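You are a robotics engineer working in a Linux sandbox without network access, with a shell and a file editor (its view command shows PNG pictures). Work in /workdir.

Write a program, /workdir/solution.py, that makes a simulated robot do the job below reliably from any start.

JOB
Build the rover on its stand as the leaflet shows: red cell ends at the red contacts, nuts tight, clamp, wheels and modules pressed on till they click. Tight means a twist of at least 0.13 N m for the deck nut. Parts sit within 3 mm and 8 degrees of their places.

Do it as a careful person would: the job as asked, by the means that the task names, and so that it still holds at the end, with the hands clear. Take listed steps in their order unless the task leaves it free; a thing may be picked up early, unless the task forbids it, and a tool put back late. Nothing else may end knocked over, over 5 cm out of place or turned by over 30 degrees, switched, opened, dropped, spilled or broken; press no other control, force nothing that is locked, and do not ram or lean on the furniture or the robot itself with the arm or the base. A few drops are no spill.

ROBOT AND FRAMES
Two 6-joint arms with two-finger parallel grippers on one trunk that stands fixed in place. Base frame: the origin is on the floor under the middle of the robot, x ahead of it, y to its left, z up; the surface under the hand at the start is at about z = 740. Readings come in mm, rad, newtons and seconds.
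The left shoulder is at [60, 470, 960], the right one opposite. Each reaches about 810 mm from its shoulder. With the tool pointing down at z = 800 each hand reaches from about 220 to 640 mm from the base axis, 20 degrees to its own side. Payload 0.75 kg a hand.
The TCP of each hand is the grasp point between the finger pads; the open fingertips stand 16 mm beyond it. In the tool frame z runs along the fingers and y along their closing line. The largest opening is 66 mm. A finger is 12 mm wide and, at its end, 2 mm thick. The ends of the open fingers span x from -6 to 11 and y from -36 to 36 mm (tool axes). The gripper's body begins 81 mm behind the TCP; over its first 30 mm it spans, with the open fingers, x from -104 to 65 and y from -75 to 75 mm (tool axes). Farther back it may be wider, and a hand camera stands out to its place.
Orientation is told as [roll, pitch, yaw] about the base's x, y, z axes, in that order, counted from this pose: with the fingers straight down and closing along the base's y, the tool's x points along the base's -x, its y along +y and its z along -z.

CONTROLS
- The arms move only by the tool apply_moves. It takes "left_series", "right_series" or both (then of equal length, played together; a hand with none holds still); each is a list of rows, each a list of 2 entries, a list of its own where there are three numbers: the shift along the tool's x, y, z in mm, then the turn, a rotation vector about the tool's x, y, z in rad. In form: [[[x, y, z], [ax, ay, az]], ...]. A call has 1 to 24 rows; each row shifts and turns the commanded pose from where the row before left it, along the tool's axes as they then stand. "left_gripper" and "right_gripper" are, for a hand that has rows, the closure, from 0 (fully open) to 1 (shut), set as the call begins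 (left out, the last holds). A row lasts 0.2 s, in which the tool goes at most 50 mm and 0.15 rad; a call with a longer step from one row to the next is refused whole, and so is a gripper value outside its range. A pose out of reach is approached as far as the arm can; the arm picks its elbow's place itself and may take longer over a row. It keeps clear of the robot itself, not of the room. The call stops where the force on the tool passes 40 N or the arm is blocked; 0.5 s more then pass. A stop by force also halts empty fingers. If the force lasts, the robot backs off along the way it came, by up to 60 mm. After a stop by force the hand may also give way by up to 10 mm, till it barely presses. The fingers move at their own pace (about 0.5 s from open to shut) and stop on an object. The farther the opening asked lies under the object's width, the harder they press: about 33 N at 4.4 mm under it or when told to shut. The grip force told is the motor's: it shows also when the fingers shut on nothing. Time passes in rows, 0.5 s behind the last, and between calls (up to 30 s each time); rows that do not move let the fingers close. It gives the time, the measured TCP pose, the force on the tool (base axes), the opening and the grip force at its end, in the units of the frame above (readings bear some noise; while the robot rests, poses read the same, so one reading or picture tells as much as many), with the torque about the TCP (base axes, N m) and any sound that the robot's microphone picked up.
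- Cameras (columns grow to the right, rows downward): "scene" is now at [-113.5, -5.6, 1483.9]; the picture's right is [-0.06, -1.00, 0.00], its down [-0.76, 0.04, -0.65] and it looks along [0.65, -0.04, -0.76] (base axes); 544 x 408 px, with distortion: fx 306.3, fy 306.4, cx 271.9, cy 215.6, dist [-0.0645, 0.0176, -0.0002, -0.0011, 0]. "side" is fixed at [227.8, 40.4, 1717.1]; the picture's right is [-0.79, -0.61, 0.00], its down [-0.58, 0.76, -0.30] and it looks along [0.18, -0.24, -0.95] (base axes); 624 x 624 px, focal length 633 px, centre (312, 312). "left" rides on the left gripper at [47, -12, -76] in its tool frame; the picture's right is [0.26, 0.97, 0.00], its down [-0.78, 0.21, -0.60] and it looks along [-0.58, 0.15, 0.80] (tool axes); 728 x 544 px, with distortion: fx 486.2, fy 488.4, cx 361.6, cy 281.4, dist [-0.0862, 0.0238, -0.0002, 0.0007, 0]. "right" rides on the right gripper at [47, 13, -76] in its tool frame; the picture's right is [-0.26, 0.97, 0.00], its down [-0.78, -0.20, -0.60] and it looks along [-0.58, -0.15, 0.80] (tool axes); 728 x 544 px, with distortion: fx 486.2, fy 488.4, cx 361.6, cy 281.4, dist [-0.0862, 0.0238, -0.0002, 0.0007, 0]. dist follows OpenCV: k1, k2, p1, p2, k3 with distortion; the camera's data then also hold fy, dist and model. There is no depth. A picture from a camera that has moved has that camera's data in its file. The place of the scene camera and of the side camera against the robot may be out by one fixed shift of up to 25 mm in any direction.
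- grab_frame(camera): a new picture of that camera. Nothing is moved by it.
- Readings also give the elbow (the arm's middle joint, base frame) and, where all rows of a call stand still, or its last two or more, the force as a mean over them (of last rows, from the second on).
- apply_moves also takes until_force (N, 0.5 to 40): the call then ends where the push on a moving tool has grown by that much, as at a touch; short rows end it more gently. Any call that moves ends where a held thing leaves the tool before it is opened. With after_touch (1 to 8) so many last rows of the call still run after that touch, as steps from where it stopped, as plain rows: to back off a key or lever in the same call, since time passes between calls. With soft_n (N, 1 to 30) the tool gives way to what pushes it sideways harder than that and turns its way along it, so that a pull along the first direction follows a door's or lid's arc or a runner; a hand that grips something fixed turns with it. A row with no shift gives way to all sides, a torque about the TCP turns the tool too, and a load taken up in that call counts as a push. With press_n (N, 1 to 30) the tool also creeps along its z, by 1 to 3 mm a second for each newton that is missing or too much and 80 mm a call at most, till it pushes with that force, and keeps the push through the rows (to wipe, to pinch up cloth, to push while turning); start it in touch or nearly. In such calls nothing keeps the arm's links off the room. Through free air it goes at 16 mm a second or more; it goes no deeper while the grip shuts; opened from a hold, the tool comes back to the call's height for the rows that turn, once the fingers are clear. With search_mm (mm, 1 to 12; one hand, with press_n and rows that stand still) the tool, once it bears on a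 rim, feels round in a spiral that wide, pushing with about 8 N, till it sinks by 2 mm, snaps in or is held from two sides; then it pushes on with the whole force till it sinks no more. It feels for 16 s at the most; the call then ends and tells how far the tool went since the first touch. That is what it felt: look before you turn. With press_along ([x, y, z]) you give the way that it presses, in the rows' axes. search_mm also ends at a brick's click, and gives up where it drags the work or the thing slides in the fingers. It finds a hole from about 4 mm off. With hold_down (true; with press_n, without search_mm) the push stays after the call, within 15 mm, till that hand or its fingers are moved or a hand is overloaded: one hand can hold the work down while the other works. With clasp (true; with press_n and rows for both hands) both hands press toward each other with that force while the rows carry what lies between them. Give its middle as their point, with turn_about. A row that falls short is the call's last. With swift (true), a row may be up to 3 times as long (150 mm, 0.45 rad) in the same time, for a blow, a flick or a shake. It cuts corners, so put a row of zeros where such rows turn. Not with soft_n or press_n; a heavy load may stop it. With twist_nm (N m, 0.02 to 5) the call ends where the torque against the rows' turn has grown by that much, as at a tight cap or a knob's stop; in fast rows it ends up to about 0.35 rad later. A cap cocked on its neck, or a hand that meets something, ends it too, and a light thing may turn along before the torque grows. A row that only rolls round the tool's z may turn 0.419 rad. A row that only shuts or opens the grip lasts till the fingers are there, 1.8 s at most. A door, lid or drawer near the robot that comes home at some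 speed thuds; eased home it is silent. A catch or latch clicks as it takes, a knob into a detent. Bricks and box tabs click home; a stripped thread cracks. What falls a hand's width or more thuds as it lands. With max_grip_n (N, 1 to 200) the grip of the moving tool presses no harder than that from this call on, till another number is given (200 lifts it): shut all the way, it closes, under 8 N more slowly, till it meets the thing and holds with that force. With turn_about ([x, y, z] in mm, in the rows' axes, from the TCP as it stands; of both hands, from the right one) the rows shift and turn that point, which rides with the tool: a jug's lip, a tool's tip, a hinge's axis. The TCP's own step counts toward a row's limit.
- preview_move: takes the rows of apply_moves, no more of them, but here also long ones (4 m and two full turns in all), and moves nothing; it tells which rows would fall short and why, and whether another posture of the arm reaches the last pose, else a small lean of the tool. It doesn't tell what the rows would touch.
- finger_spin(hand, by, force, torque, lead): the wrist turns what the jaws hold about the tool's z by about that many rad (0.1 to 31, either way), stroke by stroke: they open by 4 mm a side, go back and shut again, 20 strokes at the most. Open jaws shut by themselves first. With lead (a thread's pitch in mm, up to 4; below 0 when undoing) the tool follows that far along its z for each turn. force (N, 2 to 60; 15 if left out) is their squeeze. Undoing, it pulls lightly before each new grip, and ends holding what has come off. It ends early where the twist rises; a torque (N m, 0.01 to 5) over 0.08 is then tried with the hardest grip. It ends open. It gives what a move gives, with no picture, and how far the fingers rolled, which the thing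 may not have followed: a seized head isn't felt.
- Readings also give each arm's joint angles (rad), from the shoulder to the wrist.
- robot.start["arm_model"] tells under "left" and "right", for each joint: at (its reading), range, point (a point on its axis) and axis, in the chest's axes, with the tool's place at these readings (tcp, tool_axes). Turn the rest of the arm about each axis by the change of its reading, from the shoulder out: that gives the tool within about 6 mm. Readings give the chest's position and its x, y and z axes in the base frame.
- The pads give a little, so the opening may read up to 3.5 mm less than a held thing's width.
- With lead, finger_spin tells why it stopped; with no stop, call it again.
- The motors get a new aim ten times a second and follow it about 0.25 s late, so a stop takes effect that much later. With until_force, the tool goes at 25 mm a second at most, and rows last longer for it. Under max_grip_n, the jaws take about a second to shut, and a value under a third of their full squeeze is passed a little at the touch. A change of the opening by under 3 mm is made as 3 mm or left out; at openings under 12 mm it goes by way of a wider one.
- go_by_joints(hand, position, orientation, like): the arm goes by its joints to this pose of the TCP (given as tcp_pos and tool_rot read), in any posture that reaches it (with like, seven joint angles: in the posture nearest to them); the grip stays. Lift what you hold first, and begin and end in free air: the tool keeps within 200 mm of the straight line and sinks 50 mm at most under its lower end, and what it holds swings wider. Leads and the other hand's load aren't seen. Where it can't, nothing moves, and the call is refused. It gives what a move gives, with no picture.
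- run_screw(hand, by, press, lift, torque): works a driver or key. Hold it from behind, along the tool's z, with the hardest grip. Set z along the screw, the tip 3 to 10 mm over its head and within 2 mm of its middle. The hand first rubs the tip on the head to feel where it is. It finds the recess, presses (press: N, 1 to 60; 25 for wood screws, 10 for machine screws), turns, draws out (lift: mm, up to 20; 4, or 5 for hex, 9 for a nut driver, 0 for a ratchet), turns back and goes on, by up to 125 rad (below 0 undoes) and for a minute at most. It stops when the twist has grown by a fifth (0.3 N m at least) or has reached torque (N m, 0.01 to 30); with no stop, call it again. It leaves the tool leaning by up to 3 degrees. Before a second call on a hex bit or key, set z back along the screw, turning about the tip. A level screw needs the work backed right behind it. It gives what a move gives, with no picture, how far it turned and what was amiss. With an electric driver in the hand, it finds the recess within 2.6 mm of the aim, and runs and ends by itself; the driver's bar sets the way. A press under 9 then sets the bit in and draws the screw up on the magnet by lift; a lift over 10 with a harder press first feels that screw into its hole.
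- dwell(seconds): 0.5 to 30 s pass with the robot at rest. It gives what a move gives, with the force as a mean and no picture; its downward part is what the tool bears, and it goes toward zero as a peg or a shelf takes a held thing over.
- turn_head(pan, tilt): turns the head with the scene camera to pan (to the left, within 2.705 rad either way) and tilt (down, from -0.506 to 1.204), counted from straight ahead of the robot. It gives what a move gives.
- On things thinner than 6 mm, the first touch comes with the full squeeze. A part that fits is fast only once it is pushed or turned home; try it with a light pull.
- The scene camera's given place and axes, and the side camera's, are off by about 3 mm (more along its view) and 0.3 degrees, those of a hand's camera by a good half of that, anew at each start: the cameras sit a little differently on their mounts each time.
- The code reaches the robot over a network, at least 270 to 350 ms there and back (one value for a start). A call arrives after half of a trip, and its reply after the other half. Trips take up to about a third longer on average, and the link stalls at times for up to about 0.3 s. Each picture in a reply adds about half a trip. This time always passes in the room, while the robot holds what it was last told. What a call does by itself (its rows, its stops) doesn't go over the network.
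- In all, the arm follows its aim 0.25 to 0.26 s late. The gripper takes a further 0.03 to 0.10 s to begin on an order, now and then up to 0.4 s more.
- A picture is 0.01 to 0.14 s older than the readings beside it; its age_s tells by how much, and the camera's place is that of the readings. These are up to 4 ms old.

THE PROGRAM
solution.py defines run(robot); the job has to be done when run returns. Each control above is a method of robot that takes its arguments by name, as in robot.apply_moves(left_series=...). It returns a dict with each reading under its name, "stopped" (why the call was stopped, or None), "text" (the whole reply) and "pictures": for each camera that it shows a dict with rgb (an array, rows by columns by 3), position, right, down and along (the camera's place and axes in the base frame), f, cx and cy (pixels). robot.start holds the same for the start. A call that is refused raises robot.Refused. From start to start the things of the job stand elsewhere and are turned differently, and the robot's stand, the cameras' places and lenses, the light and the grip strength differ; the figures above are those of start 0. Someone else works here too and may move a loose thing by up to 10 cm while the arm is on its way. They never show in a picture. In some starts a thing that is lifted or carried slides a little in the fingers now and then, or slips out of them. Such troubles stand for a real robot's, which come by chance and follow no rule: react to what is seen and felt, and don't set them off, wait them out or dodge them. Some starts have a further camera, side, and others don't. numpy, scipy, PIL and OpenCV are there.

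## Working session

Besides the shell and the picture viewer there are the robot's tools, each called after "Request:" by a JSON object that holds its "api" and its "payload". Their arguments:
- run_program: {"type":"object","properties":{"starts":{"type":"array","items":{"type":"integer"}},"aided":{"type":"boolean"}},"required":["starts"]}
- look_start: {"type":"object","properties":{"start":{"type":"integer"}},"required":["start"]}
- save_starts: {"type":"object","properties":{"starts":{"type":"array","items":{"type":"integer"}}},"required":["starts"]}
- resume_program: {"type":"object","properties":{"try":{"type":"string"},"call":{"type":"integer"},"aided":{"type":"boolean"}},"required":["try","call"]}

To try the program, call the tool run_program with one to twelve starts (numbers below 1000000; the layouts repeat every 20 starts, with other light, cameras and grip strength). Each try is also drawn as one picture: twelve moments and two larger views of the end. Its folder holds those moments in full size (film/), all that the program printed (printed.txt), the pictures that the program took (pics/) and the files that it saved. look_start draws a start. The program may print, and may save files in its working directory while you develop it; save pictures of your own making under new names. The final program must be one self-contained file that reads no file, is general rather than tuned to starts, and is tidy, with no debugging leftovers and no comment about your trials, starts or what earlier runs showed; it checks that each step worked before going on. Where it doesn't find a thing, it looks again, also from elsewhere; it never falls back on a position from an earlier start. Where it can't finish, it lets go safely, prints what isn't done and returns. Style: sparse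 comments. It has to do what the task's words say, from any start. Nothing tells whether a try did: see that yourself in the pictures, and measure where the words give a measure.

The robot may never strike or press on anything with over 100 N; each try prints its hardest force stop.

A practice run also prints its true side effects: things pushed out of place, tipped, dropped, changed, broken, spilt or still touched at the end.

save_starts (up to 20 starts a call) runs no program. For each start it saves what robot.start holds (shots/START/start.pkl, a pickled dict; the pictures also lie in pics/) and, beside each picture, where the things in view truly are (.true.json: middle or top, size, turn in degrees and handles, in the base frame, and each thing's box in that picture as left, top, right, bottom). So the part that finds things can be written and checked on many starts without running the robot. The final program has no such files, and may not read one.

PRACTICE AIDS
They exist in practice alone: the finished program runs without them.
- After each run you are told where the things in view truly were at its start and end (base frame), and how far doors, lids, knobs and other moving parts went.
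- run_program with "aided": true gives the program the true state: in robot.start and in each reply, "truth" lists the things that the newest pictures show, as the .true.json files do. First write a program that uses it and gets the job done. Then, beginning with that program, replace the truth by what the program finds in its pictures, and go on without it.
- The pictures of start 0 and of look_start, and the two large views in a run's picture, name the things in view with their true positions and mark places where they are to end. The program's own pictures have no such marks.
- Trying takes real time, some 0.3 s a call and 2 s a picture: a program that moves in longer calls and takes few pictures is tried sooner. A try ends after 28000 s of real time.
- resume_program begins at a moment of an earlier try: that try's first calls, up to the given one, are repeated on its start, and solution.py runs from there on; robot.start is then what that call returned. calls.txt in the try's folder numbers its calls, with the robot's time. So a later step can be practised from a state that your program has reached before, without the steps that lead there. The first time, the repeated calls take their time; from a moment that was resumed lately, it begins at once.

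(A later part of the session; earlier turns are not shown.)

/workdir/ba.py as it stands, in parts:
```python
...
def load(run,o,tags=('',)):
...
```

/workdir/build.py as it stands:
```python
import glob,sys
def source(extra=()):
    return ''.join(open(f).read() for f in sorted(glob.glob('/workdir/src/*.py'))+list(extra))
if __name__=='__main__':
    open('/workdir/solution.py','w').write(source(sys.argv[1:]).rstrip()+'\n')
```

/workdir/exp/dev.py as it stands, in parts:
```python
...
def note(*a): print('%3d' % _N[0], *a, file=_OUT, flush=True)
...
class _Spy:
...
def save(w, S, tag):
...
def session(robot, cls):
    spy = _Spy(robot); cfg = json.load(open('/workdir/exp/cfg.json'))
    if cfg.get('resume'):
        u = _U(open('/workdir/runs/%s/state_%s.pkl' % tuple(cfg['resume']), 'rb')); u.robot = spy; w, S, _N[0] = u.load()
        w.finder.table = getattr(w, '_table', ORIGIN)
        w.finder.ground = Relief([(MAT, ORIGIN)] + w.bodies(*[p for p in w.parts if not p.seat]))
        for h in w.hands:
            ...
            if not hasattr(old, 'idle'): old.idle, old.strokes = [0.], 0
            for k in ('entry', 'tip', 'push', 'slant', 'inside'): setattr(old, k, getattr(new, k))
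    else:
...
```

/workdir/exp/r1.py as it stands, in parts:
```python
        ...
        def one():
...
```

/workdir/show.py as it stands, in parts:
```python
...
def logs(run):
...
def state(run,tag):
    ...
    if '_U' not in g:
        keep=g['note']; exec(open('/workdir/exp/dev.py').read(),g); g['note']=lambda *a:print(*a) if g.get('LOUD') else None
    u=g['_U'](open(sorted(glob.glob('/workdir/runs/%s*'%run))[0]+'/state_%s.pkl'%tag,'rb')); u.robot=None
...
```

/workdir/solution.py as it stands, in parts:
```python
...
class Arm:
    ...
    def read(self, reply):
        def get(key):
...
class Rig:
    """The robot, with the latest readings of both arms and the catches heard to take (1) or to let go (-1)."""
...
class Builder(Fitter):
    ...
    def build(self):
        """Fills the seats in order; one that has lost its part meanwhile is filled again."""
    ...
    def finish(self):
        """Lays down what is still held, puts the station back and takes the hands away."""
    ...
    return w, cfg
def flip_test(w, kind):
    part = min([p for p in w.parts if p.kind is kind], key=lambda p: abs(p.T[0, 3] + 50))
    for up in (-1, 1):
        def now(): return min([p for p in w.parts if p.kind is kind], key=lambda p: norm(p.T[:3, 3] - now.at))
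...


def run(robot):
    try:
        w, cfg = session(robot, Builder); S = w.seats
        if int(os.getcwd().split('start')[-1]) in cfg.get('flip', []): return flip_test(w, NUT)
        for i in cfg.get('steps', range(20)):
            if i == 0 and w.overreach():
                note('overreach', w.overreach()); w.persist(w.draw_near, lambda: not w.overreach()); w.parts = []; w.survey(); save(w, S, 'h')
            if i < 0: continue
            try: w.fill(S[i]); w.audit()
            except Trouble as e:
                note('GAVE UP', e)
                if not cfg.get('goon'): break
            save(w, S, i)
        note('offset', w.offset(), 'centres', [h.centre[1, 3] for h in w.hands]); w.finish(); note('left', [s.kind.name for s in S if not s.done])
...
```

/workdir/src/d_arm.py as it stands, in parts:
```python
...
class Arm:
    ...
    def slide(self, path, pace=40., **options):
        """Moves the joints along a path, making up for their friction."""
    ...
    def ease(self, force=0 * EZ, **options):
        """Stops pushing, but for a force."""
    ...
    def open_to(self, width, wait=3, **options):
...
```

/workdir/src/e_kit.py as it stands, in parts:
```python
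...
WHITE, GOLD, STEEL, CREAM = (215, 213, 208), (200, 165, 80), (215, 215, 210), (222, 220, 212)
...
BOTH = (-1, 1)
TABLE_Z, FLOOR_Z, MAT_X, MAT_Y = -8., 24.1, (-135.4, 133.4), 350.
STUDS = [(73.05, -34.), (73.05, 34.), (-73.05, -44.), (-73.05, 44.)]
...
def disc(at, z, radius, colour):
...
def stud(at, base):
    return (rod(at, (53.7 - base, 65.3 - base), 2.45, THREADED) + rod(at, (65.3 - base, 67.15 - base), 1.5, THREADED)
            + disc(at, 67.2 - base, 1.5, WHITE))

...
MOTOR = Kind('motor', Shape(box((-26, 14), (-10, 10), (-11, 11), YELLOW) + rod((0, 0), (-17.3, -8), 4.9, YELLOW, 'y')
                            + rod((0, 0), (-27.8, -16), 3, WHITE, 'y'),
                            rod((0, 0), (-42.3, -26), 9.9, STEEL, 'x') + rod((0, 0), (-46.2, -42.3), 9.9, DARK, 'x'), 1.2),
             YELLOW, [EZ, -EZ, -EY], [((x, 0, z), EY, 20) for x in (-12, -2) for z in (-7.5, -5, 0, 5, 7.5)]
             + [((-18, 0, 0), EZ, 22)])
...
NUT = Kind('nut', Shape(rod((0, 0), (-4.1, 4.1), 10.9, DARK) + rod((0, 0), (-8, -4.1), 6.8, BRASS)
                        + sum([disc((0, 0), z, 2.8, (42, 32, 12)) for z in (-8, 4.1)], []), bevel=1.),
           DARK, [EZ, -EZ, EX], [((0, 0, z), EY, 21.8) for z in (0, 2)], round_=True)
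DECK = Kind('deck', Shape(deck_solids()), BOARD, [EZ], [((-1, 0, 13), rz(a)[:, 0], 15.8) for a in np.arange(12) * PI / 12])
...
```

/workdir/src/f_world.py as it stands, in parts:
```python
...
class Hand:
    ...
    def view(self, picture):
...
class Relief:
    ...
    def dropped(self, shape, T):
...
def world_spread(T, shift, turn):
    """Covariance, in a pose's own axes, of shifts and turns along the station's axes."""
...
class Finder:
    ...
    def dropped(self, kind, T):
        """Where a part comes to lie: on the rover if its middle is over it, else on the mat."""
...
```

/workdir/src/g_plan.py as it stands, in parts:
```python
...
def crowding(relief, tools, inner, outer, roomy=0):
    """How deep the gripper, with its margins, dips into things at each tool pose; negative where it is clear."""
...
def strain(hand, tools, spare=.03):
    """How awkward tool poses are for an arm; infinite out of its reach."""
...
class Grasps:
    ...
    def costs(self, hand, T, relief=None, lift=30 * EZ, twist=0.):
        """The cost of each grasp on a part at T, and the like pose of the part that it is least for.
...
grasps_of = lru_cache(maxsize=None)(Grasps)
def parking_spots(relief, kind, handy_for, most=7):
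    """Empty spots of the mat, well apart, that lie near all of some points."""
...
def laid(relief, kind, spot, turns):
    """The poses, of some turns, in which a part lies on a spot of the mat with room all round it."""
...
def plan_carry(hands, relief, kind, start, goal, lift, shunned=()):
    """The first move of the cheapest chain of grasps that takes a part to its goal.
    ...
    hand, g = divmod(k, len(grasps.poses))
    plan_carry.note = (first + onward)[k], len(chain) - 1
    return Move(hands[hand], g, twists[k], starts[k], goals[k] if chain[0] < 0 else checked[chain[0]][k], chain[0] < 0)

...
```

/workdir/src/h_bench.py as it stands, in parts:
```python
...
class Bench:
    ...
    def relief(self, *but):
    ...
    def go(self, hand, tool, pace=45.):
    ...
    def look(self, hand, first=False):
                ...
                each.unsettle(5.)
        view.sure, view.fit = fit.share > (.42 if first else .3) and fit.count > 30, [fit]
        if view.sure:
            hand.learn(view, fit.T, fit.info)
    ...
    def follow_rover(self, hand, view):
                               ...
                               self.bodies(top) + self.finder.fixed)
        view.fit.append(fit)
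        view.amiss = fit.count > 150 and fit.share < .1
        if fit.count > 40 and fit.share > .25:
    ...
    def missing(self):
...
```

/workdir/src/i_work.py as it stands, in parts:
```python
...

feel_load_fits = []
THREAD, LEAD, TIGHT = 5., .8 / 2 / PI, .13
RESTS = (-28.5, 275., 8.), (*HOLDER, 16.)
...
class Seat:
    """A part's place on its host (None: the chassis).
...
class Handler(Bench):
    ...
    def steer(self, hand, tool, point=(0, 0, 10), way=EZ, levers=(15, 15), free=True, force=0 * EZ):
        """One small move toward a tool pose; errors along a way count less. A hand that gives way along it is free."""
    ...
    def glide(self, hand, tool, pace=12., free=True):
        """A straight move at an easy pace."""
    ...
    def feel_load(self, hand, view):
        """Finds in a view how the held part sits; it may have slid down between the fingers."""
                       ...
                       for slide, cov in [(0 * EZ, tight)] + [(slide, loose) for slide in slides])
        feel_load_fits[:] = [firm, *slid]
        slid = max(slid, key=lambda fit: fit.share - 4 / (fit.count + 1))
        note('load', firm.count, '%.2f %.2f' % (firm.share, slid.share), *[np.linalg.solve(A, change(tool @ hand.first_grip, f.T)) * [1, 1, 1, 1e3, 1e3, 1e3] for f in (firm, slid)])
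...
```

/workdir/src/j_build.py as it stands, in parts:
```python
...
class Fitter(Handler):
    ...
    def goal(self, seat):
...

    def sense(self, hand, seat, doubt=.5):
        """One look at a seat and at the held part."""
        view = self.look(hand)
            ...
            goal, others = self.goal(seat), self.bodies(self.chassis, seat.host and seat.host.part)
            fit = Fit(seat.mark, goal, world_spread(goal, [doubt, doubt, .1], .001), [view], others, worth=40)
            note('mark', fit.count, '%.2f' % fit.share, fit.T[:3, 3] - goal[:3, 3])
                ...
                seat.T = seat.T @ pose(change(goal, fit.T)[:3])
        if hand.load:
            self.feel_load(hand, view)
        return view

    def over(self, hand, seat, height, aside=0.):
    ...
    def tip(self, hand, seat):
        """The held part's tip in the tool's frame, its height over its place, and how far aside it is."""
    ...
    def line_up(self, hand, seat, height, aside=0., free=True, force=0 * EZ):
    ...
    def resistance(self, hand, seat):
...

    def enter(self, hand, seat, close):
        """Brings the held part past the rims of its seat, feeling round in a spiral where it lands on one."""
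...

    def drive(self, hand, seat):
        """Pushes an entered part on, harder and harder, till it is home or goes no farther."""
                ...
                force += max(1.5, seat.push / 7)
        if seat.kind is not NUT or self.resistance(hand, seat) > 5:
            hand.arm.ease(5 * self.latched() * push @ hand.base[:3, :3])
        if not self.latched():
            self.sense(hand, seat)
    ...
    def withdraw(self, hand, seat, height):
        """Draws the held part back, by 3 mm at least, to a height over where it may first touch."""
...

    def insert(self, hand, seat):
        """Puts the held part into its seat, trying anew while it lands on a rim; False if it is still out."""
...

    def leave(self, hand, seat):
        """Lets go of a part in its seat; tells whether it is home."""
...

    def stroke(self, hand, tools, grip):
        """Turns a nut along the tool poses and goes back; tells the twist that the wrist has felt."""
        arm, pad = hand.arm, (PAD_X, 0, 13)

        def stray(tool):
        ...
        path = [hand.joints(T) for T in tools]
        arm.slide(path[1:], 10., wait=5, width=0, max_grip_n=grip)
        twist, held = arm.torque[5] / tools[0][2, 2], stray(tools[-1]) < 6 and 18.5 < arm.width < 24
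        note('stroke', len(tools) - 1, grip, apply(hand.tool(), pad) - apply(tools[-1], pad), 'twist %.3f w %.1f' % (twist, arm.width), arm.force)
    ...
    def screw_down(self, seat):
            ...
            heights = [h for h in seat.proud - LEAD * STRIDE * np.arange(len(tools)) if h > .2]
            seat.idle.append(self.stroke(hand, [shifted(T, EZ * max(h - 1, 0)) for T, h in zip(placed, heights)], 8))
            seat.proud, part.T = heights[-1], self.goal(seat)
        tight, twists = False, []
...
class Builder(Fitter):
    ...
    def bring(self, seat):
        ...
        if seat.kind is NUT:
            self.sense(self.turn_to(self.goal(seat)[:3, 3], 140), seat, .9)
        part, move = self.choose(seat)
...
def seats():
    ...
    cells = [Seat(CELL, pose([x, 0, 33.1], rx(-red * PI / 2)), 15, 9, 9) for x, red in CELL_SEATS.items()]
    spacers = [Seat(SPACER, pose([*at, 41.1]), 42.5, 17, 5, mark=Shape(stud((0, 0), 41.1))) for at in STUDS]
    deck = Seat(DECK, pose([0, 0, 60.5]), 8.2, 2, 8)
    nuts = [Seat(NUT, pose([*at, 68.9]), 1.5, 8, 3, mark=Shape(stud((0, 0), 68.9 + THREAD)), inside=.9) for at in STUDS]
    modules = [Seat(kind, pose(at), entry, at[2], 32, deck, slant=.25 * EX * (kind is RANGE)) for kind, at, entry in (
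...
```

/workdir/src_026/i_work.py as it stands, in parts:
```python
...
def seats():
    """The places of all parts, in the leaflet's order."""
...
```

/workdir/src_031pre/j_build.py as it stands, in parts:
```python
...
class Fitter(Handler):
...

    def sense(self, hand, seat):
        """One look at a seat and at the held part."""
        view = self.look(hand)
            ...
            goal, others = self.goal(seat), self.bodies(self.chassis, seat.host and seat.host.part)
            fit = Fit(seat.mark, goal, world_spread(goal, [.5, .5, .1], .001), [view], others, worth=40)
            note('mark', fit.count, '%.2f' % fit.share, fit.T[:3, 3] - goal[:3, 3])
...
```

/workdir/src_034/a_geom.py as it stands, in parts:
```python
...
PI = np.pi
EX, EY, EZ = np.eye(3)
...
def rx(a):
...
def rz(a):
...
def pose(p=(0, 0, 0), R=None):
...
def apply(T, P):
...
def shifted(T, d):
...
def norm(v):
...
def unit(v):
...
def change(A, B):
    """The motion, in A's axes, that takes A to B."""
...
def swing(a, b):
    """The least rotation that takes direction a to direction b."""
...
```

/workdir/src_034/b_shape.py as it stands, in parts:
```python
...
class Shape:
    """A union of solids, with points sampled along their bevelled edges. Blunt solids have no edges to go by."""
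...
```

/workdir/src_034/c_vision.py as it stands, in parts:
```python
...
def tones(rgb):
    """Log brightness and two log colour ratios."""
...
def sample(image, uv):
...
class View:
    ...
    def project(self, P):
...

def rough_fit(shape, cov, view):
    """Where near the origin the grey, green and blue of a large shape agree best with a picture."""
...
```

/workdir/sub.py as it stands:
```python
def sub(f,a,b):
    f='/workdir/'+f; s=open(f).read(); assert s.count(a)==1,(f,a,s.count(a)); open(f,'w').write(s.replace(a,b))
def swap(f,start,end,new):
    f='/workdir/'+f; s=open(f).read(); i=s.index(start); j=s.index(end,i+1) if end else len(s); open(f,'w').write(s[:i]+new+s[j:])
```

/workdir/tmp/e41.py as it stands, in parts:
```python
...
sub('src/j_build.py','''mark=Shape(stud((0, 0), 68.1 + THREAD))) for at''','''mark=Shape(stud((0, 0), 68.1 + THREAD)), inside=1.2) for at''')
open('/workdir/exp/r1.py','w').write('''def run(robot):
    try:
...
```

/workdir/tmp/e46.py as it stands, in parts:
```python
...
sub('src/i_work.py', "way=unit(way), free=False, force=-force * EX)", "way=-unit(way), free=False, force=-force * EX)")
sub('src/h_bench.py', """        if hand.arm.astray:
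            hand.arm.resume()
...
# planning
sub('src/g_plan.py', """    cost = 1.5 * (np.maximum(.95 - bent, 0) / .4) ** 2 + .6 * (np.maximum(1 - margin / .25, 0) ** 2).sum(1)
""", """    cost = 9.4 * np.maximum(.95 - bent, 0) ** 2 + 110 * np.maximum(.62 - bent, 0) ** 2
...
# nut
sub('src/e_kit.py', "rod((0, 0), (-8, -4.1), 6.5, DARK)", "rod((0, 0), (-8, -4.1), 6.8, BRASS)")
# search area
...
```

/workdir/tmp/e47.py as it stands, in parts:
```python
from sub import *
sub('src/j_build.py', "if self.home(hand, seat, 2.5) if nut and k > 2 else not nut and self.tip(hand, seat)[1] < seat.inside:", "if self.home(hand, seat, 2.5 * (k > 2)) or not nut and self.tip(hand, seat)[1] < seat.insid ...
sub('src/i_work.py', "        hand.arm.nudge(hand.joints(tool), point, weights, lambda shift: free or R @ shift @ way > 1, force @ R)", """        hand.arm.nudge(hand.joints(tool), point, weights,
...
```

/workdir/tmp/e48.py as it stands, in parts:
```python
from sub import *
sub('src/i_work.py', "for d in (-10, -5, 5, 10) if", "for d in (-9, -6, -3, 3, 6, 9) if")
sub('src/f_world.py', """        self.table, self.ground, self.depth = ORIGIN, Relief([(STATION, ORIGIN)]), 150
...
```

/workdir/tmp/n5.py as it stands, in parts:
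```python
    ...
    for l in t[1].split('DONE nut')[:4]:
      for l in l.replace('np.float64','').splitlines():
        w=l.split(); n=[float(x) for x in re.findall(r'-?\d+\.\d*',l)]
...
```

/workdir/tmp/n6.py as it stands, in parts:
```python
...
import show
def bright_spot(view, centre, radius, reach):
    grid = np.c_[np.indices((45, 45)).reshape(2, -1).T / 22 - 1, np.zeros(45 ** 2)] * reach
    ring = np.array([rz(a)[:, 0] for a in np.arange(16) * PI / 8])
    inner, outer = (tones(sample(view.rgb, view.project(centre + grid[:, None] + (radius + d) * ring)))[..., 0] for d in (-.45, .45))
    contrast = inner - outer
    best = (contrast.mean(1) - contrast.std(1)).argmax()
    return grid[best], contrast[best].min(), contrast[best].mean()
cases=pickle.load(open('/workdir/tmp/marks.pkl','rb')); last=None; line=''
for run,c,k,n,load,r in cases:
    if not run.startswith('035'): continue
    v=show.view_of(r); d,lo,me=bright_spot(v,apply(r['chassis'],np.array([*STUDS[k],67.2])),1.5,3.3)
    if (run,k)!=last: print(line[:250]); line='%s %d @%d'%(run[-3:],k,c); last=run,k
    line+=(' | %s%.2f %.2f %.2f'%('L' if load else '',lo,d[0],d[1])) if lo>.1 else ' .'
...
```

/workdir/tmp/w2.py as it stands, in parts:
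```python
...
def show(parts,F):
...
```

```bash
cd /workdir && cp -r src src_035 && cat > tmp/e49.py <<'EOF'
from sub import *
sub('src/c_vision.py','''def rough_fit(''','''def bright_spot(view, centre, radius, reach):
    """How far a small, level, bright disc lies from where it is expected, and its least contrast all round."""
    grid = np.c_[np.indices((45, 45)).reshape(2, -1).T / 22 - 1, np.zeros(45 ** 2)] * reach
    ring = np.array([rz(a)[:, 0] for a in np.arange(16) * PI / 8])
    inner, outer = (tones(sample(view.rgb, view.project(centre + grid[:, None] + (radius + d) * ring)))[..., 0]
                    for d in (-.45, .45))
    contrast = inner - outer
    best = (contrast.mean(1) - contrast.std(1)).argmax()
    return grid[best], contrast[best].min()


def rough_fit(''')
sub('src/j_build.py','''    def sense(self, hand, seat, doubt=.5):
''','''    def sense(self, hand, seat):
''')
sub('src/j_build.py','''world_spread(goal, [doubt, doubt, .1], .001)''','''world_spread(goal, [.5, .5, .1], .001)''')
sub('src/j_build.py','''        if hand.load:
            self.feel_load(hand, view)
        return view
''','''        if seat.kind is NUT and not seat.part:
            off, contrast = bright_spot(view, self.goal(seat)[:3, 3] * [1, 1, 0] + STUD_TOP * EZ, 1.5, 3.3)
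            view.stud_seen = contrast > (.55 if hand.load else .3)
            note('spot', '%.2f' % contrast, off)
            seat.T = seat.T @ pose(off * view.stud_seen)
        if hand.load:
            self.feel_load(hand, view)
        return view
''')
swap('src/j_build.py','    def enter(','    def drive(','''    def rub(self, hand, seat, height, k, push):
        """Pushes the held part on toward a height, at the k-th point of a spiral round its place."""
        u = unit(np.cross(seat.way, EX))
        aside = (u * np.cos(2.4 * k) + np.cross(seat.way, u) * np.sin(2.4 * k)) * .45 * np.sqrt(k)
        force = unit(aside - self.tip(hand, seat)[2]) * min(k / 2, 1.5) - seat.way * push
        return self.line_up(hand, seat, height, aside, False, force)

    def enter(self, hand, seat):
        """Brings the held part past the rims of its seat, feeling round where it lands on one."""
        for over in (4, 1.7, -.5, -3):
            height = self.line_up(hand, seat, max(seat.entry + over, -.3), free=over > 1)
            if height > seat.entry + max(over, 1) + 2.5 and self.resistance(hand, seat) > 5:
                return False
        k = 0
        for _ in range(26):
            if height < seat.inside or k > 17:
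                break
            target = min(height, seat.entry + 1.5) - (1.5 if k else 2)
            before, height = height, self.rub(hand, seat, target, k, min(k / 2, 1.5))
            if before - height < .9:
                k += 1
                if k % 6 == 0:
                    self.sense(hand, seat)
                    height = self.tip(hand, seat)[1]
        return height < seat.inside

    def land_nut(self, hand, seat):
        """Lowers a nut over the tip of its stud, till the tip shows in its hole or rubbing sinks it no farther."""
        for height in (5.5, 3.2, 3.2, 3.2):
            if self.line_up(hand, seat, height) < 4.3 and norm(self.tip(hand, seat)[2]) < .7:
                break
        height, k = self.line_up(hand, seat, .8, free=False), 0
        for _ in range(18):
            push = 1.5 * (self.resistance(hand, seat) < 4)
            before, height = height, self.rub(hand, seat, max(min(height, 1.5) - 1.2, -2.2), k, push)
            if before - height < .4:
                k += 1
                seen = height < 1.2 and k % 2 and self.sense(hand, seat).stud_seen
                _, height, aside = self.tip(hand, seat)
                if seen and height < .9 and norm(aside) < 1.6 or k > 7 and height < .4:
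                    note('seated', seen, self.tip(hand, seat)[1:], hand.arm.force)
                    return True
        return False

    def latched(self):
        return self.rig.catches[self.heard:][-1:] == [1]

    def home(self, hand, seat, slack):
        return self.latched() if seat.clicks else seat.kind is not NUT and self.tip(hand, seat)[1] < slack

''')
sub('src/j_build.py','''        if seat.kind is not NUT or self.resistance(hand, seat) > 5:
            hand.arm.ease(5 * self.latched() * push @ hand.base[:3, :3])
''','''        hand.arm.ease(5 * self.latched() * push @ hand.base[:3, :3])
''')
swap('src/j_build.py','    def insert(','    def leave(','''    def settle_in(self, hand, seat, slack):
        if seat.kind is NUT:
            return self.land_nut(hand, seat)
        for _ in range(2 * self.enter(hand, seat)):
            if self.tip(hand, seat)[1] < seat.inside + 2 and self.drive(hand, seat):
                return True
        return self.home(hand, seat, slack) or self.tip(hand, seat)[1] < seat.inside

    def insert(self, hand, seat):
        """Puts the held part into its seat, trying anew while it lands on a rim; False if it is still out."""
        nut, width = seat.kind is NUT, hand.pinch[1]
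        for k in range(3):
            if nut or not k:
                self.go(hand, self.over(hand, seat, seat.entry + 24) @ pose([-12 * nut, 0, 0]), 35.)
                self.sense(hand, seat)
                tool = self.over(hand, seat, 0)[None]
                if strain(hand, tool, -.02)[0] == np.inf or crowding(self.relief(), tool, width, width)[0] > 3:
                    note('awkward', strain(hand, tool, -.02), crowding(self.relief(), tool, width, width))
                    return False
                self.glide(hand, self.over(hand, seat, seat.entry + 10))
                self.line_up(hand, seat, seat.entry + 6.5)
            self.sense(hand, seat)
            if self.settle_in(hand, seat, 2.5 * (k == 2)):
                return True
            self.withdraw(hand, seat, 18 if k == 2 or nut else 6.5)
        return False

''')
sub('src/j_build.py','''    def stroke(self, hand, tools, grip):
        """Turns a nut along the tool poses and goes back; tells the twist that the wrist has felt."""
''','''    def stroke(self, hand, tools, grip, pressed=0):
        """Turns a nut along the tool poses and goes back; tells the twist that the wrist has felt.

        Over the first few poses the nut may be pressed down, so that its thread takes.
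        """
''')
sub('src/j_build.py','''        arm.slide(path[1:], 10., wait=5, width=0, max_grip_n=grip)
        twist, held''','''        if pressed:
            arm.open_to(0, 5, max_grip_n=grip)
        for tool in tools[1:1 + pressed]:
            self.steer(hand, shifted(tool, -.7 * EZ), pad, EZ, (10, 25), False, -2 * EZ)
            note('  pressed', apply(hand.tool(), pad) - apply(tool, pad), change(tool, hand.tool())[5], arm.force)
        arm.slide(path[1 + pressed:], 10., wait=5 * (not pressed), width=0, max_grip_n=grip)
        for _ in range(3 * bool(pressed)):
            if stray(tools[-1]) > 2.2:
                note('  strayed', apply(hand.tool(), pad) - apply(tools[-1], pad))
                self.steer(hand, tools[-1], pad, free=False)
        twist, held''')
sub('src/j_build.py','''            seat.idle.append(self.stroke(hand, [shifted(T, EZ * max(h - 1, 0)) for T, h in zip(placed, heights)], 8))
''','''            path = [shifted(T, EZ * max(h - 1, 0)) for T, h in zip(placed, heights)]
            seat.idle.append(self.stroke(hand, path, 8, 7 * (len(seat.idle) < 3)))
''')
sub('src/j_build.py','''self.goal(seat)[:3, 3], 140), seat, .9)''','''self.goal(seat)[:3, 3], 140), seat)''')
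sub('src/j_build.py','''Seat(NUT, pose([*at, 68.9]), 1.5, 8, 3, mark=Shape(stud((0, 0), 68.9 + THREAD)), inside=.9)''','''Seat(NUT, pose([*at, 68.9]), 1.5, 8, 3, inside=.9)''')
sub('src/j_build.py','''mark=Shape(stud((0, 0), 41.1)))''','''mark=Shape(stud((0, 0), 41.1)))''')
sub('src/e_kit.py','''TABLE_Z, FLOOR_Z, MAT_X, MAT_Y = -8., 24.1, (-135.4, 133.4), 350.''','''TABLE_Z, FLOOR_Z, STUD_TOP, MAT_X, MAT_Y = -8., 24.1, 67.2, (-135.4, 133.4), 350.''')
sub('src/e_kit.py','''disc(at, 67.2 - base, 1.5, WHITE)''','''disc(at, STUD_TOP - base, 1.5, WHITE)''')
sub('exp/dev.py',"""for k in ('entry', 'tip', 'push', 'slant', 'inside'):""","""for k in ('entry', 'tip', 'push', 'slant', 'inside', 'mark'):""")
EOF
PYTHONPATH=. python3 tmp/e49.py; grep -n "no plan\|plan motor$" -r runs/035_start*/out.txt | head -20; W=170 ./o.sh 035_start319 | head -30
```

```text
runs/035_start310/out.txt:126:220 plan motor
runs/035_start310/out.txt:127:220 plan motor
runs/035_start310/out.txt:128:220 plan motor
runs/035_start310/out.txt:129:220 plan motor
runs/035_start310/out.txt:130:220 plan motor
runs/035_start313/out.txt:187:363 plan motor
runs/035_start313/out.txt:188:363 plan motor
runs/035_start313/out.txt:189:363 plan motor
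runs/035_start313/out.txt:190:363 plan motor
runs/035_start319/out.txt:25: 37 TROUBLE no plan 
runs/035_start319/out.txt:27: 37 TROUBLE no plan 
runs/035_start319/out.txt:29: 37 TROUBLE no plan 
runs/035_start319/out.txt:31: 37 TROUBLE no plan 
runs/035_start319/out.txt:33: 37 TROUBLE no plan 
runs/035_start319/out.txt:35: 37 TROUBLE no plan 
runs/035_start319/out.txt:37: 37 TROUBLE no plan 
runs/035_start319/out.txt:39: 37 TROUBLE no plan 
runs/035_start319/out.txt:41: 37 TROUBLE no plan 
runs/035_start319/out.txt:43: 37 TROUBLE no plan 
runs/035_start319/out.txt:45: 37 TROUBLE no plan 
 37 deck 0.69 [ 21.99 275.49 14.37] [ 0. -0. 1.]
 37 motor 0.79 [ 0.8 -140.04 10.96] [ 0. -0. 1.]
 37 motor 0.61 [ 1.06 140.24 10.84] [ 0. 0. -1.]
 37 cell 0.87 [105.18 150.08 8.93] [1. 0. 0.]
 37 cell 0.84 [ 65.15 150.34 8.97] [ 1. -0. 0.]
 37 controller 0.92 [-164.14 269.41 5.59] [ 0. -0. 1.]
 37 driver 0.90 [-132.13 193.4 13.47] [0. 0. 1.]
 37 wheel 0.68 [-89.02 142.2 25.86] [ 1. -0. 0.]
 37 wheel 0.60 [ -88.98 -142.17 25.79] [ 1. 0. -0.]
 37 range sensor 0.84 [ -79.38 -306.34 11.06] [ 1. -0. -0.]
 37 clamp 1.11 [ 69.06 -140.12 4.94] [ 0. -0. 1.]
 37 sounder 0.75 [-146.89 -288.45 4.02] [ 0.12 -0.01 0.99]
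 37 spacer 1.02 [ 102.09 -305.42 17.01] [-0. -0. 1.]
 37 spacer 0.89 [ -41.98 -357.44 9.27] [ 0. -0. 1.]
 37 spacer 0.84 [ 114.06 -257.3 17. ] [-0. 0. 1.]
 37 spacer 0.53 [ 17.9 -403.63 9.04] [ 0. -0. 1.]
 37 nut 0.79 [ -82.27 -360.45 4.11] [-0.01 0.3 0.96]
 37 nut 0.78 [ -26.02 -208.27 9.03] [ 0. -0.04 1. ]
 37 nut 0.70 [ -86.08 -207.29 9.03] [ 0.04 -0.02 1. ]
 37 nut 0.54 [ 9.26 -359.43 2.86] [-0.02 0.59 0.8 ]
 37 missing []
 37 == saved s call 37 real 182 cpu 33
 37 plan nut
 37 TROUBLE no plan 
 37 plan nut
 37 TROUBLE no plan 
 37 plan nut
 37 TROUBLE no plan 
 37 plan nut
 37 TROUBLE no plan 
```

```bash
cd /workdir && sed -n 122,140p runs/035_start310/out.txt | sed 's/np.float64//g; s/array//g; s/  */ /g' | cut -c1-200; sed -n 183,200p runs/035_start313/out.txt | sed 's/np.float64//g; s/array//g; s/  */ /g'| cut -c1-200; cat > tmp/n7.py <<'EOF'
from lib import *
import show,lib
w,S,n=show.state('035_start319','s')
p=[p for p in w.parts if p.kind is NUT][1]; rel=w.relief(p); G=grasps_of(NUT)
print(len(G.poses))
for name,R in (('up',np.eye(3)),('down',rx(PI)),('side',swing(EX,EZ))):
  for spot in parking_spots(rel,NUT,[w.hands[1].shoulder])[:2]:
    for T in laid(rel,NUT,spot,[R])[:1]:
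        c=[G.costs(h,T,rel)[0] for h in w.hands]
        ok=np.minimum(*c)<np.inf
        print(name,T[:3,3],ok.sum(),np.minimum(*c).min(), np.unique(np.arccos(-G.poses[ok,2,2]).round(1)))
EOF
./py tmp/n7.py
```

```text
220 look 306 0.85 900 0.55 [ 0.38 0.32 0. 0. -0. 0.99]
220 inspect (118, (0.62), ([ 0.13, 0.12, 0. , 2.53, -2.01, -0.43])) (117, (0.65), ([ 0.09, 0.35, 1.32, 41.37, -37.04, -2.04]))
220 DONE motor
220 == saved 0 call 220 real 459 cpu 72
220 plan motor
220 plan motor
220 plan motor
220 plan motor
220 plan motor
225 look 531 0.84 900 0.50 [ 0.33 0.38 0. 0. -0. 1.55]
227 look 645 0.80 900 0.47 [ 0.34 0.48 0. 0. -0. 1.33]
227 TROUBLE the motor was not where it should be 
227 plan motor left True ((2.1791287921041764), 0) 0.0 [ 0.34 0. -0.94] [ 0.34 0. -0.94] [44.29 40.54 35.1 ] [-20.23 0. -20.47]
230 look 530 0.94 451 0.60 [ 0.32 0.43 0. 0. -0. 1.05]
230 review motor True 0.75 [-0.29 -0.06 0.08 -0. 0. 0.01]
232 look 581 0.92 215 0.74 [ 0.35 0.48 0. 0. -0. 1.78]
232 review motor True 0.76 [ 0.06 -0.02 -0.03 0. -0. 0. ]
239 at grasp [-0.38 -0.38 -1.11 0. -0.01 0. ] [-0.9 1.7 1.1]
240 width 18.9 20
363 look 250 0.86 900 0.59 [-0.25 0.12 0. -0. -0.01 -4.21]
363 inspect (117, (0.69), ([ 0.42, 0.37, -0.04, -0.03, -1.92, 3.16])) (115, (0.69), ([ 0.48, 0.43, 0.86, 17.86, -12.8 , 4.22]))
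363 DONE motor
363 == saved 0 call 363 real 623 cpu 104
363 plan motor
363 plan motor
363 plan motor
363 plan motor
367 look 590 0.77 900 0.51 [-0.47 0.31 0. -0. -0.01 -4.24]
369 look 525 0.82 752 0.47 [-0.44 0.24 0. -0. -0.01 -6.02]
369 TROUBLE the motor was not where it should be 
369 plan motor left True ((2.810302691000958), 0) 0.0 [ 0.5 -0. -0.87] [ 0.5 -0. -0.87] [43.8 39.98 35.1 ] [-22.36 0. -18.84]
372 look 576 0.89 498 0.57 [-0.46 0.31 0. -0. -0.01 -4.47]
372 review motor True 0.71 [-0.24 -0.03 0.07 -0. 0. 0.01]
374 look 397 0.89 276 0.61 [-0.44 0.39 0. -0. -0.01 -4.44]
374 review motor True 0.72 [ 0.02 -0.02 -0.02 0. 0. -0. ]
379 at grasp [ 0.09 -0.26 -0.07 0. -0.01 0. ] [-1.6 1.5 1.4]
380 width 18.9 20
576
up [-121. -336.    8.] 108 0.09325224666268528 [0.  0.2 0.3 0.5 0.7 0.9 1. ]
up [-121. -264.    8.] 102 0.09325224666268528 [0.  0.2 0.3 0.5 0.7 0.9]
down [-121.   -336.      4.14] 10 0.25026813011439886 [2.8 3.  3.1]
down [-121.   -264.      4.14] 10 0.25026813011439886 [2.8 3.  3.1]
side [-121.   -336.     10.88] 136 0.09325224666268517 [1.2 1.4 1.6 1.7 1.9 2.1 2.3]
side [-121.   -264.     10.88] 180 0.09325224666268517 [0.9 1.  1.2 1.4 1.6 1.7 1.9 2.1 2.3 2.4]
```

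```bash
cd /workdir && cat > tmp/e50.py <<'EOF'
from sub import *
sub('src/e_kit.py','''[((0, 0, z), EY, 21.8) for z in (0, 2)], round_=True)''','''[((0, 0, z), EY, 21.8) for z in (0, 2)], round_=True, weak=[((0, 0, -2.4), EY, 21.8)])''')
EOF
PYTHONPATH=. python3 tmp/e50.py; cat >> tmp/n7.py <<'EOF'
lib.LOUD=True
import time
for run in ('035_start319','035_start307','035_start310','035_start304','035_start308'):
  w,S,n=show.state(run,'s' if run[-2:]=='19' else '11'); print(run)
  p=[p for p in w.parts if p.kind is NUT][1]
  for at in ((-60,-240),(100,-120),(-110,-90),(110,90),(-160,20),(-30,120),(122,-20),(-100,10)):
    rel=w.relief(p); p.T=w.finder.mat.dropped(NUT.shape,pose([*at,0],rx(PI))); t=time.time()
    m=plan_carry(w.hands,rel,NUT,p.T,w.goal(S[12]) if run[-2:]!='19' else pose([73,-34,74]),25*EZ)
    print('  ',at,m and (m.hand.arm.name,plan_carry.note,m.end[:3,3],m.end[2,:3],(m.start@G.poses[m.grasp])[:3,2],(m.end@G.poses[m.grasp])[:3,2]),'%.1fs'%(time.time()-t))
EOF
./py tmp/n7.py | sed 's/np.float64//g; s/array//g; s/  */ /g'
```

```text
864
up [-121. -336. 8.] 128 0.09325224666268528 [0. 0.2 0.3 0.5 0.7 0.9 1. ]
up [-121. -264. 8.] 122 0.09325224666268528 [0. 0.2 0.3 0.5 0.7 0.9]
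down [-121. -336. 4.14] 40 0.09325224666268506 [2.3 2.4 2.6 2.8 3. 3.1]
down [-121. -264. 4.14] 40 0.09325224666268506 [2.3 2.4 2.6 2.8 3. 3.1]
side [-121. -336. 10.88] 202 0.09325224666268517 [1.2 1.4 1.6 1.7 1.9 2.1 2.3]
side [-121. -264. 10.88] 272 0.09325224666268517 [0.9 1. 1.2 1.4 1.6 1.7 1.9 2.1 2.3 2.4]
035_start319
 (-60, -240) ('right', ((13.477295289019139), 1), ([-121. , -24. , 10.88]), ([-0.97, -0.26, 0. ]), ([-0.45, 0.45, -0.77]), ([ 0.66, -0.42, -0.62])) 4.6s
 (100, -120) ('right', ((14.013249764392867), 1), ([-121. , -24. , 10.88]), ([-0.97, -0.26, 0. ]), ([ 0.17, 0.62, -0.77]), ([ 0.66, -0.42, -0.62])) 4.3s
 (-110, -90) ('left', ((13.227298368005238), 1), ([-121. , 40. , 10.88]), ([1., 0., 0.]), ([ 0.66, -0.38, -0.64]), ([-0.11, -0.63, -0.77])) 6.1s
 (110, 90) ('left', ((20.693456987923728), 2), ([-89. , 192. , 4.14]), ([ 0., 0., -1.]), ([ 0.25, -0.43, -0.87]), ([-0.25, -0.43, -0.87])) 7.0s
 (-160, 20) ('left', ((13.781298946398618), 1), ([-121. , 40. , 10.88]), ([1., 0., 0.]), ([ 0. , -0.77, -0.64]), ([-0.11, -0.63, -0.77])) 6.0s
 (-30, 120) ('left', ((20.54572688341178), 2), ([-121. , 40. , 4.14]), ([-0., 0., -1.]), ([-0. , 0.17, -0.98]), ([ 0.15, -0.09, -0.98])) 6.8s
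 (122, -20) ('right', ((20.376831418671618), 2), ([-121. , -104. , 10.88]), ([-1., -0., 0.]), ([ 0.48, 0.13, -0.87]), ([ 0.43, -0.75, -0.5 ])) 2.9s
 (-100, 10) ('left', ((13.148609470414538), 1), ([-121. , 40. , 10.88]), ([1., 0., 0.]), ([ 0.74, -0.2 , -0.64]), ([-0.11, -0.63, -0.77])) 6.1s
035_start307
 (-60, -240) ('right', ((12.878734975919434), 1), ([-65. , 192. , 10.88]), ([1., 0., 0.]), ([ 0.54, -0.54, -0.64]), ([ 0.32, 0.56, -0.77])) 4.9s
 (100, -120) ('right', ((13.394155142660129), 1), ([-121. , -120. , 10.88]), ([-1., -0., 0.]), ([ 0.17, 0.62, -0.77]), ([-0.59, 0.49, -0.64])) 4.9s
 (-110, -90) ('right', ((12.873284641160504), 1), ([-65. , 192. , 10.88]), ([1., 0., 0.]), ([-0.54, 0.54, -0.64]), ([ 0.32, 0.56, -0.77])) 4.8s
 (110, 90) ('left', ((12.277354078613698), 1), ([-65. , 192. , 10.88]), ([-1., -0., 0.]), ([ 0.32, -0.56, -0.77]), ([-0.72, -0.26, -0.64])) 3.0s
 (-160, 20) ('left', ((17.854218886123967), 2), ([-121. , 96. , 4.14]), ([ 0., 0., -1.]), ([ 0., -0., -1.]), ([-0., 0., -1.])) 3.5s
 (-30, 120) ('left', ((12.04244337634677), 1), ([-65. , 192. , 10.88]), ([-1., -0., 0.]), ([-0.56, -0.32, -0.77]), ([-0.72, -0.26, -0.64])) 3.0s
 (122, -20) None 0.1s
 (-100, 10) ('left', ((19.537126423757545), 2), ([-121. , 96. , 4.14]), ([-0., -0., -1.]), ([ 0.34, -0. , -0.94]), ([-0.09, -0.33, -0.94])) 3.6s
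035_start310
 (-60, -240) ('right', ((11.977838675797056), 1), ([-121. , -176. , 10.88]), ([-1., -0., 0.]), ([-0.45, 0.45, -0.77]), ([ 0.38, -0.66, -0.64])) 2.5s
 (100, -120) ('right', ((11.977838675797056), 1), ([-121. , -176. , 10.88]), ([-1., -0., 0.]), ([ 0.17, 0.62, -0.77]), ([ 0.38, -0.66, -0.64])) 2.5s
 (-110, -90) ('right', ((11.977838675797056), 1), ([-121. , -176. , 10.88]), ([-1., -0., 0.]), ([-0.17, 0.62, -0.77]), ([ 0.38, -0.66, -0.64])) 2.7s
 (110, 90) ('left', ((12.136908107377518), 1), ([-121. , 168. , 10.88]), ([-1., -0., 0.]), ([ 0.32, -0.56, -0.77]), ([-0.77, 0. , -0.64])) 3.2s
 (-160, 20) ('left', ((12.211423959811281), 1), ([-121. , 168. , 10.88]), ([-1., -0., 0.]), ([ 0. , -0.64, -0.77]), ([-0.77, 0. , -0.64])) 3.3s
 (-30, 120) ('left', ((12.086001953326413), 1), ([-121. , 168. , 10.88]), ([-1., -0., 0.]), ([ 0.64, -0. , -0.77]), ([-0.77, 0. , -0.64])) 3.4s
 (122, -20) None 0.1s
 (-100, 10) ('right', ((12.686925332338387), 1), ([-121. , -176. , 10.88]), ([1., 0., 0.]), ([ 0.66, 0.38, -0.64]), ([ 0.11, -0.63, -0.77])) 2.9s
035_start304
 (-60, -240) ('right', ((13.407379713141744), 1), ([-121. , -48. , 10.88]), ([-1., -0., 0.]), ([-0.45, 0.45, -0.77]), ([-0.13, 0.75, -0.64])) 3.3s
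 (100, -120) ('right', ((14.017725076729583), 1), ([-121. , -48. , 10.88]), ([-1., -0., 0.]), ([ 0.17, 0.62, -0.77]), ([-0.13, 0.75, -0.64])) 3.1s
 (-110, -90) ('right', ((13.407379713141744), 1), ([-121. , -48. , 10.88]), ([-1., -0., 0.]), ([-0.17, 0.62, -0.77]), ([-0.13, 0.75, -0.64])) 3.4s
 (110, 90) ('left', ((13.778655536959207), 1), ([-49. , 224. , 10.88]), ([1., 0., 0.]), ([ 0.38, -0.66, -0.64]), ([-0.49, -0.41, -0.77])) 2.3s
 (-160, 20) ('left', ((12.759770878380095), 1), ([-121. , 120. , 10.88]), ([-1., -0., 0.]), ([ 0. , -0.64, -0.77]), ([-0.59, -0.49, -0.64])) 4.0s
 (-30, 120) ('left', ((12.37960369510236), 1), ([-49. , 224. , 10.88]), ([1., 0., 0.]), ([ 0.74, -0.2 , -0.64]), ([-0.49, -0.41, -0.77])) 3.7s
 (122, -20) None 0.1s
 (-100, 10) ('left', ((12.416026796355673), 1), ([-49. , 224. , 10.88]), ([1., 0., 0.]), ([ 0.66, -0.38, -0.64]), ([-0.49, -0.41, -0.77])) 3.4s
035_start308
 (-60, -240) ('right', ((15.058263267590386), 1), ([-121. , -32. , 10.88]), ([-0.97, 0.26, 0. ]), ([ 0.45, -0.45, -0.77]), ([ 0.3 , -0.73, -0.62])) 3.3s
 (100, -120) ('right', ((15.058263267590386), 1), ([-121. , -32. , 10.88]), ([-0.97, 0.26, 0. ]), ([ 0.17, 0.62, -0.77]), ([ 0.3 , -0.73, -0.62])) 3.2s
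 (-110, -90) ('right', ((14.471802701371674), 1), ([-121. , -32. , 10.88]), ([ 0.97, -0.26, 0. ]), ([-0.54, 0.54, -0.64]), ([ 0.31, -0.6 , -0.74])) 3.5s
 (110, 90) ('left', ((15.02519922353562), 1), ([-121. , 120. , 10.88]), ([1., 0., 0.]), ([ 0.54, -0.54, -0.64]), ([-0.49, -0.41, -0.77])) 2.5s
 (-160, 20) ('left', ((12.994958165839403), 1), ([-121. , 120. , 10.88]), ([-1., -0., 0.]), ([ 0. , -0.64, -0.77]), ([-0.59, -0.49, -0.64])) 4.0s
 (-30, 120) ('left', ((12.79053669904889), 1), ([-121. , 120. , 10.88]), ([1., 0., 0.]), ([ 0.74, -0.2 , -0.64]), ([-0.49, -0.41, -0.77])) 3.8s
 (122, -20) None 0.1s
 (-100, 10) ('left', ((12.917617315159632), 1), ([-121. , 120. , 10.88]), ([1., 0., 0.]), ([ 0.66, -0.38, -0.64]), ([-0.49, -0.41, -0.77])) 4.0s
```

```bash
cd /workdir && cat > tmp/n8.py <<'EOF'
from lib import *
import show,lib
for run,c in (('035_start310',227),('035_start313',369)):
    w,S,n=show.state(run,'0'); L=show.logs(run)
    for p in w.parts:
        if p.kind is MOTOR: print(run,p.merit,p.T[:3,3],p.T[:3,:3].round(2).tolist())
    c2=min(k for k in L if k>c)
    for k,T,s in L[c2]['parts']:
        if k=='motor': print('  later',T[:3,3],T[:3,:3].round(2).tolist())
    p=[p for p in w.parts if p.kind is MOTOR and not p.seat][0]; G=grasps_of(MOTOR); rel=w.relief(p)
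    for h in w.hands:
        print(G.costs(h,p.T,rel)[0].min(),G.costs(h,w.goal(S[1]),rel,37*EZ)[0].min(),G.costs(h,w.goal(S[1]),None,37*EZ)[0].min(),h.shoulder, w.goal(S[1])[:3,3])
EOF
./py tmp/n8.py | sed 's/np.float64//g; s/array//g; s/  */ /g'
```

```text
035_start310 0.6800761258321639 [ 6.22 140.89 15.1 ] [[1.0, -0.0, 0.01], [-0.01, 0.0, 1.0], [-0.0, -1.0, 0.0]]
035_start310 0.8148237251722523 [ 44.55 -39.51 35.11] [[1.0, -0.0, -0.0], [0.0, 1.0, -0.0], [0.0, 0.0, 1.0]]
 later [ 44.5 -39.4 35.11] [[1.0, -0.0, -0.0], [0.0, 1.0, -0.0], [0.0, 0.0, 1.0]]
 later [ 6.95 140.16 10.92] [[1.0, 0.0, -0.0], [0.0, -1.0, 0.0], [-0.0, -0.0, -1.0]]
0.10473123456737754 0.4375655411351576 0.15669824087190207 [-398.08 474.83 212.38] [44.34 40.36 35.1 ]
inf inf 3.8464975041613814 [-405.24 -469.08 213.02] [44.34 40.36 35.1 ]
035_start313 0.7606126946736236 [ 44. -39.7 35.06] [[1.0, 0.0, -0.0], [-0.0, 1.0, 0.0], [0.0, -0.0, 1.0]]
035_start313 0.5418212575344377 [ -7.98 139.64 10.98] [[-1.0, -0.01, -0.0], [0.01, -1.0, -0.0], [-0.0, -0.0, 1.0]]
 later [ 43.79 -39.52 35.06] [[1.0, 0.0, -0.0], [-0.0, 1.0, 0.0], [0.0, -0.0, 1.0]]
 later [ 4.33 139.69 10.96] [[1.0, -0.0, -0.0], [-0.0, -1.0, 0.0], [-0.0, -0.0, -1.0]]
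0.10378595402052451 1.0773172456829978 0.39697244813451493 [-406.41 507.47 212.44] [43.91 39.93 35.1 ]
inf 1.691383801830953 0.6336679018264546 [-408.4 -434.62 212.56] [43.91 39.93 35.1 ]
```

```bash
cd /workdir && cat > tmp/e51.py <<'EOF'
from sub import *
sub('src/h_bench.py','''        view.sure, view.fit = fit.share > (.42 if first else .3) and fit.count > 30, [fit]
''','''        view.sure = fit.share > (.42 if first else .3) and fit.count > 30
        view.fit = [fit]  # DEV
''')
sub('src/h_bench.py','''        view.fit.append(fit)
''','''        view.fit.append(fit)  # DEV
''')
sub('src/i_work.py','''feel_load_fits = []
''','''feel_load_fits = []  # DEV
''')
sub('src/i_work.py','''        feel_load_fits[:] = [firm, *slid]
''','''        feel_load_fits[:] = [firm, *slid]  # DEV
''')
sub('src/g_plan.py','''    plan_carry.note = (first + onward)[k], len(chain) - 1
''','''    plan_carry.note = (first + onward)[k], len(chain) - 1  # DEV
''')
open('/workdir/src/k_run.py','w').write('''

def run(robot):
    builder = Builder(Rig(robot))
    try:
        builder.build()
    except Trouble as why:
        print(f'Giving up: {why}.')
    finally:
        builder.finish()
    left = [seat.kind.name for seat in builder.seats if not seat.done]
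    print('Not fitted: ' + ', '.join(left) + '.' if left else 'The rover is built.')
''')
EOF
PYTHONPATH=. python3 tmp/e51.py
cat > final.py <<'EOF'
"""Writes the clean solution.py: the sources without their development lines."""
import ast, re, sys
from build import source
lines = [l for l in source().splitlines() if not l.strip().startswith('note(') and not l.endswith('# DEV')]
text = '\n'.join(lines).rstrip() + '\n'
tree = ast.parse(text)
assert 'note' not in re.findall(r'\bnote\b(?=\()', text) and 'traceback' not in text
open(sys.argv[1] if len(sys.argv) > 1 else '/workdir/solution.py', 'w').write(text)
print(len(lines), 'lines; longest', max(map(len, lines)))
EOF
python3 final.py tmp/clean.py
cat > exp/r2.py <<'EOF'


_run, _fill, _begin = run, Builder.fill, Builder.begin
def _filled(w, seat):
    _fill(w, seat); save(w, w.seats, w.seats.index(seat))
def _begun(w):
    _begin(w)
    for p in w.parts: note(p.kind.name, '%.2f' % p.merit, p.T[:3, 3], p.T[2, :3])
    note('missing', [k.name for k in w.missing()]); save(w, w.seats, 's')
    if int(os.getcwd().split('start')[-1]) in json.load(open('/workdir/exp/cfg.json')).get('flip', []): flip_test(w, NUT, (-1,))
Builder.fill, Builder.begin = _filled, _begun
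_print = print
def print(*a, **k):
    _print(*a, **k)
    if not k and not str(a[0]).startswith('Once'): note('PRINT', *a)
def run(robot):
    try: _run(_Spy(robot))
    except Exception: note(traceback.format_exc())
EOF
python3 - <<'EOF'
import sys; sys.path.insert(0,'/workdir')
from sub import *
sub('exp/dev.py','def flip_test(w, kind):','def flip_test(w, kind, ups=(-1, 1)):')
sub('exp/dev.py','for up in (-1, 1):','for up in ups:')
EOF
echo '{"flip":[409,417]}' > exp/cfg.json; python3 build.py exp/dev.py exp/r2.py && python3 -c "import solution"
```

```text
2527 lines; longest 135
Traceback (most recent call last):
  File "<stdin>", line 3, in <module>
  File "/workdir/sub.py", line 2, in sub
    f='/workdir/'+f; s=open(f).read(); assert s.count(a)==1,(f,a,s.count(a)); open(f,'w').write(s.replace(a,b))
                                              ^^^^^^^^^^^^^
AssertionError: ('/workdir/exp/dev.py', 'def flip_test(w, kind):', 0)
```

```bash
cd /workdir && python3 - <<'EOF'
s=open('exp/r1.py').read(); i=s.index('def flip_test'); j=s.index('def run(')
f=s[i:j].rstrip()+'\n'
f=f.replace('def flip_test(w, kind):','def flip_test(w, kind, ups=(-1, 1)):').replace('for up in (-1, 1):','for up in ups:')
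open('exp/r1.py','w').write('\n\n'+s[j:]); open('exp/dev.py','a').write(f)
EOF
python3 build.py exp/dev.py exp/r2.py && python3 -c "import solution" && tail -45 solution.py | head -20
```

```text
    if cfg.get('resume'):
        u = _U(open('/workdir/runs/%s/state_%s.pkl' % tuple(cfg['resume']), 'rb')); u.robot = spy; w, S, _N[0] = u.load()
        w.finder.table = getattr(w, '_table', ORIGIN)
        w.finder.ground = Relief([(MAT, ORIGIN)] + w.bodies(*[p for p in w.parts if not p.seat]))
        for h in w.hands:
            if not hasattr(h, 'centre'): h.centre, h.meetings = ORIGIN, [0.]; h.anchor = h.anchor[0], h.anchor[1] @ h.mount
        w.stuck = False
        for old, new in zip(S, seats()):
            if not hasattr(old, 'idle'): old.idle, old.strokes = [0.], 0
            for k in ('entry', 'tip', 'push', 'slant', 'inside', 'mark'): setattr(old, k, getattr(new, k))
    else:
        w = cls(Rig(spy)); S = w.seats; w.begin()
        for p in w.parts: note(p.kind.name, '%.2f' % p.merit, p.T[:3, 3], p.T[2, :3])
        note('missing', [k.name for k in w.missing()]); save(w, S, 's')
    return w, cfg
def flip_test(w, kind, ups=(-1, 1)):
    part = min([p for p in w.parts if p.kind is kind], key=lambda p: abs(p.T[0, 3] + 50))
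    for up in ups:
        def now(): return min([p for p in w.parts if p.kind is kind], key=lambda p: norm(p.T[:3, 3] - now.at))
        now.at = part.T[:3, 3]
```

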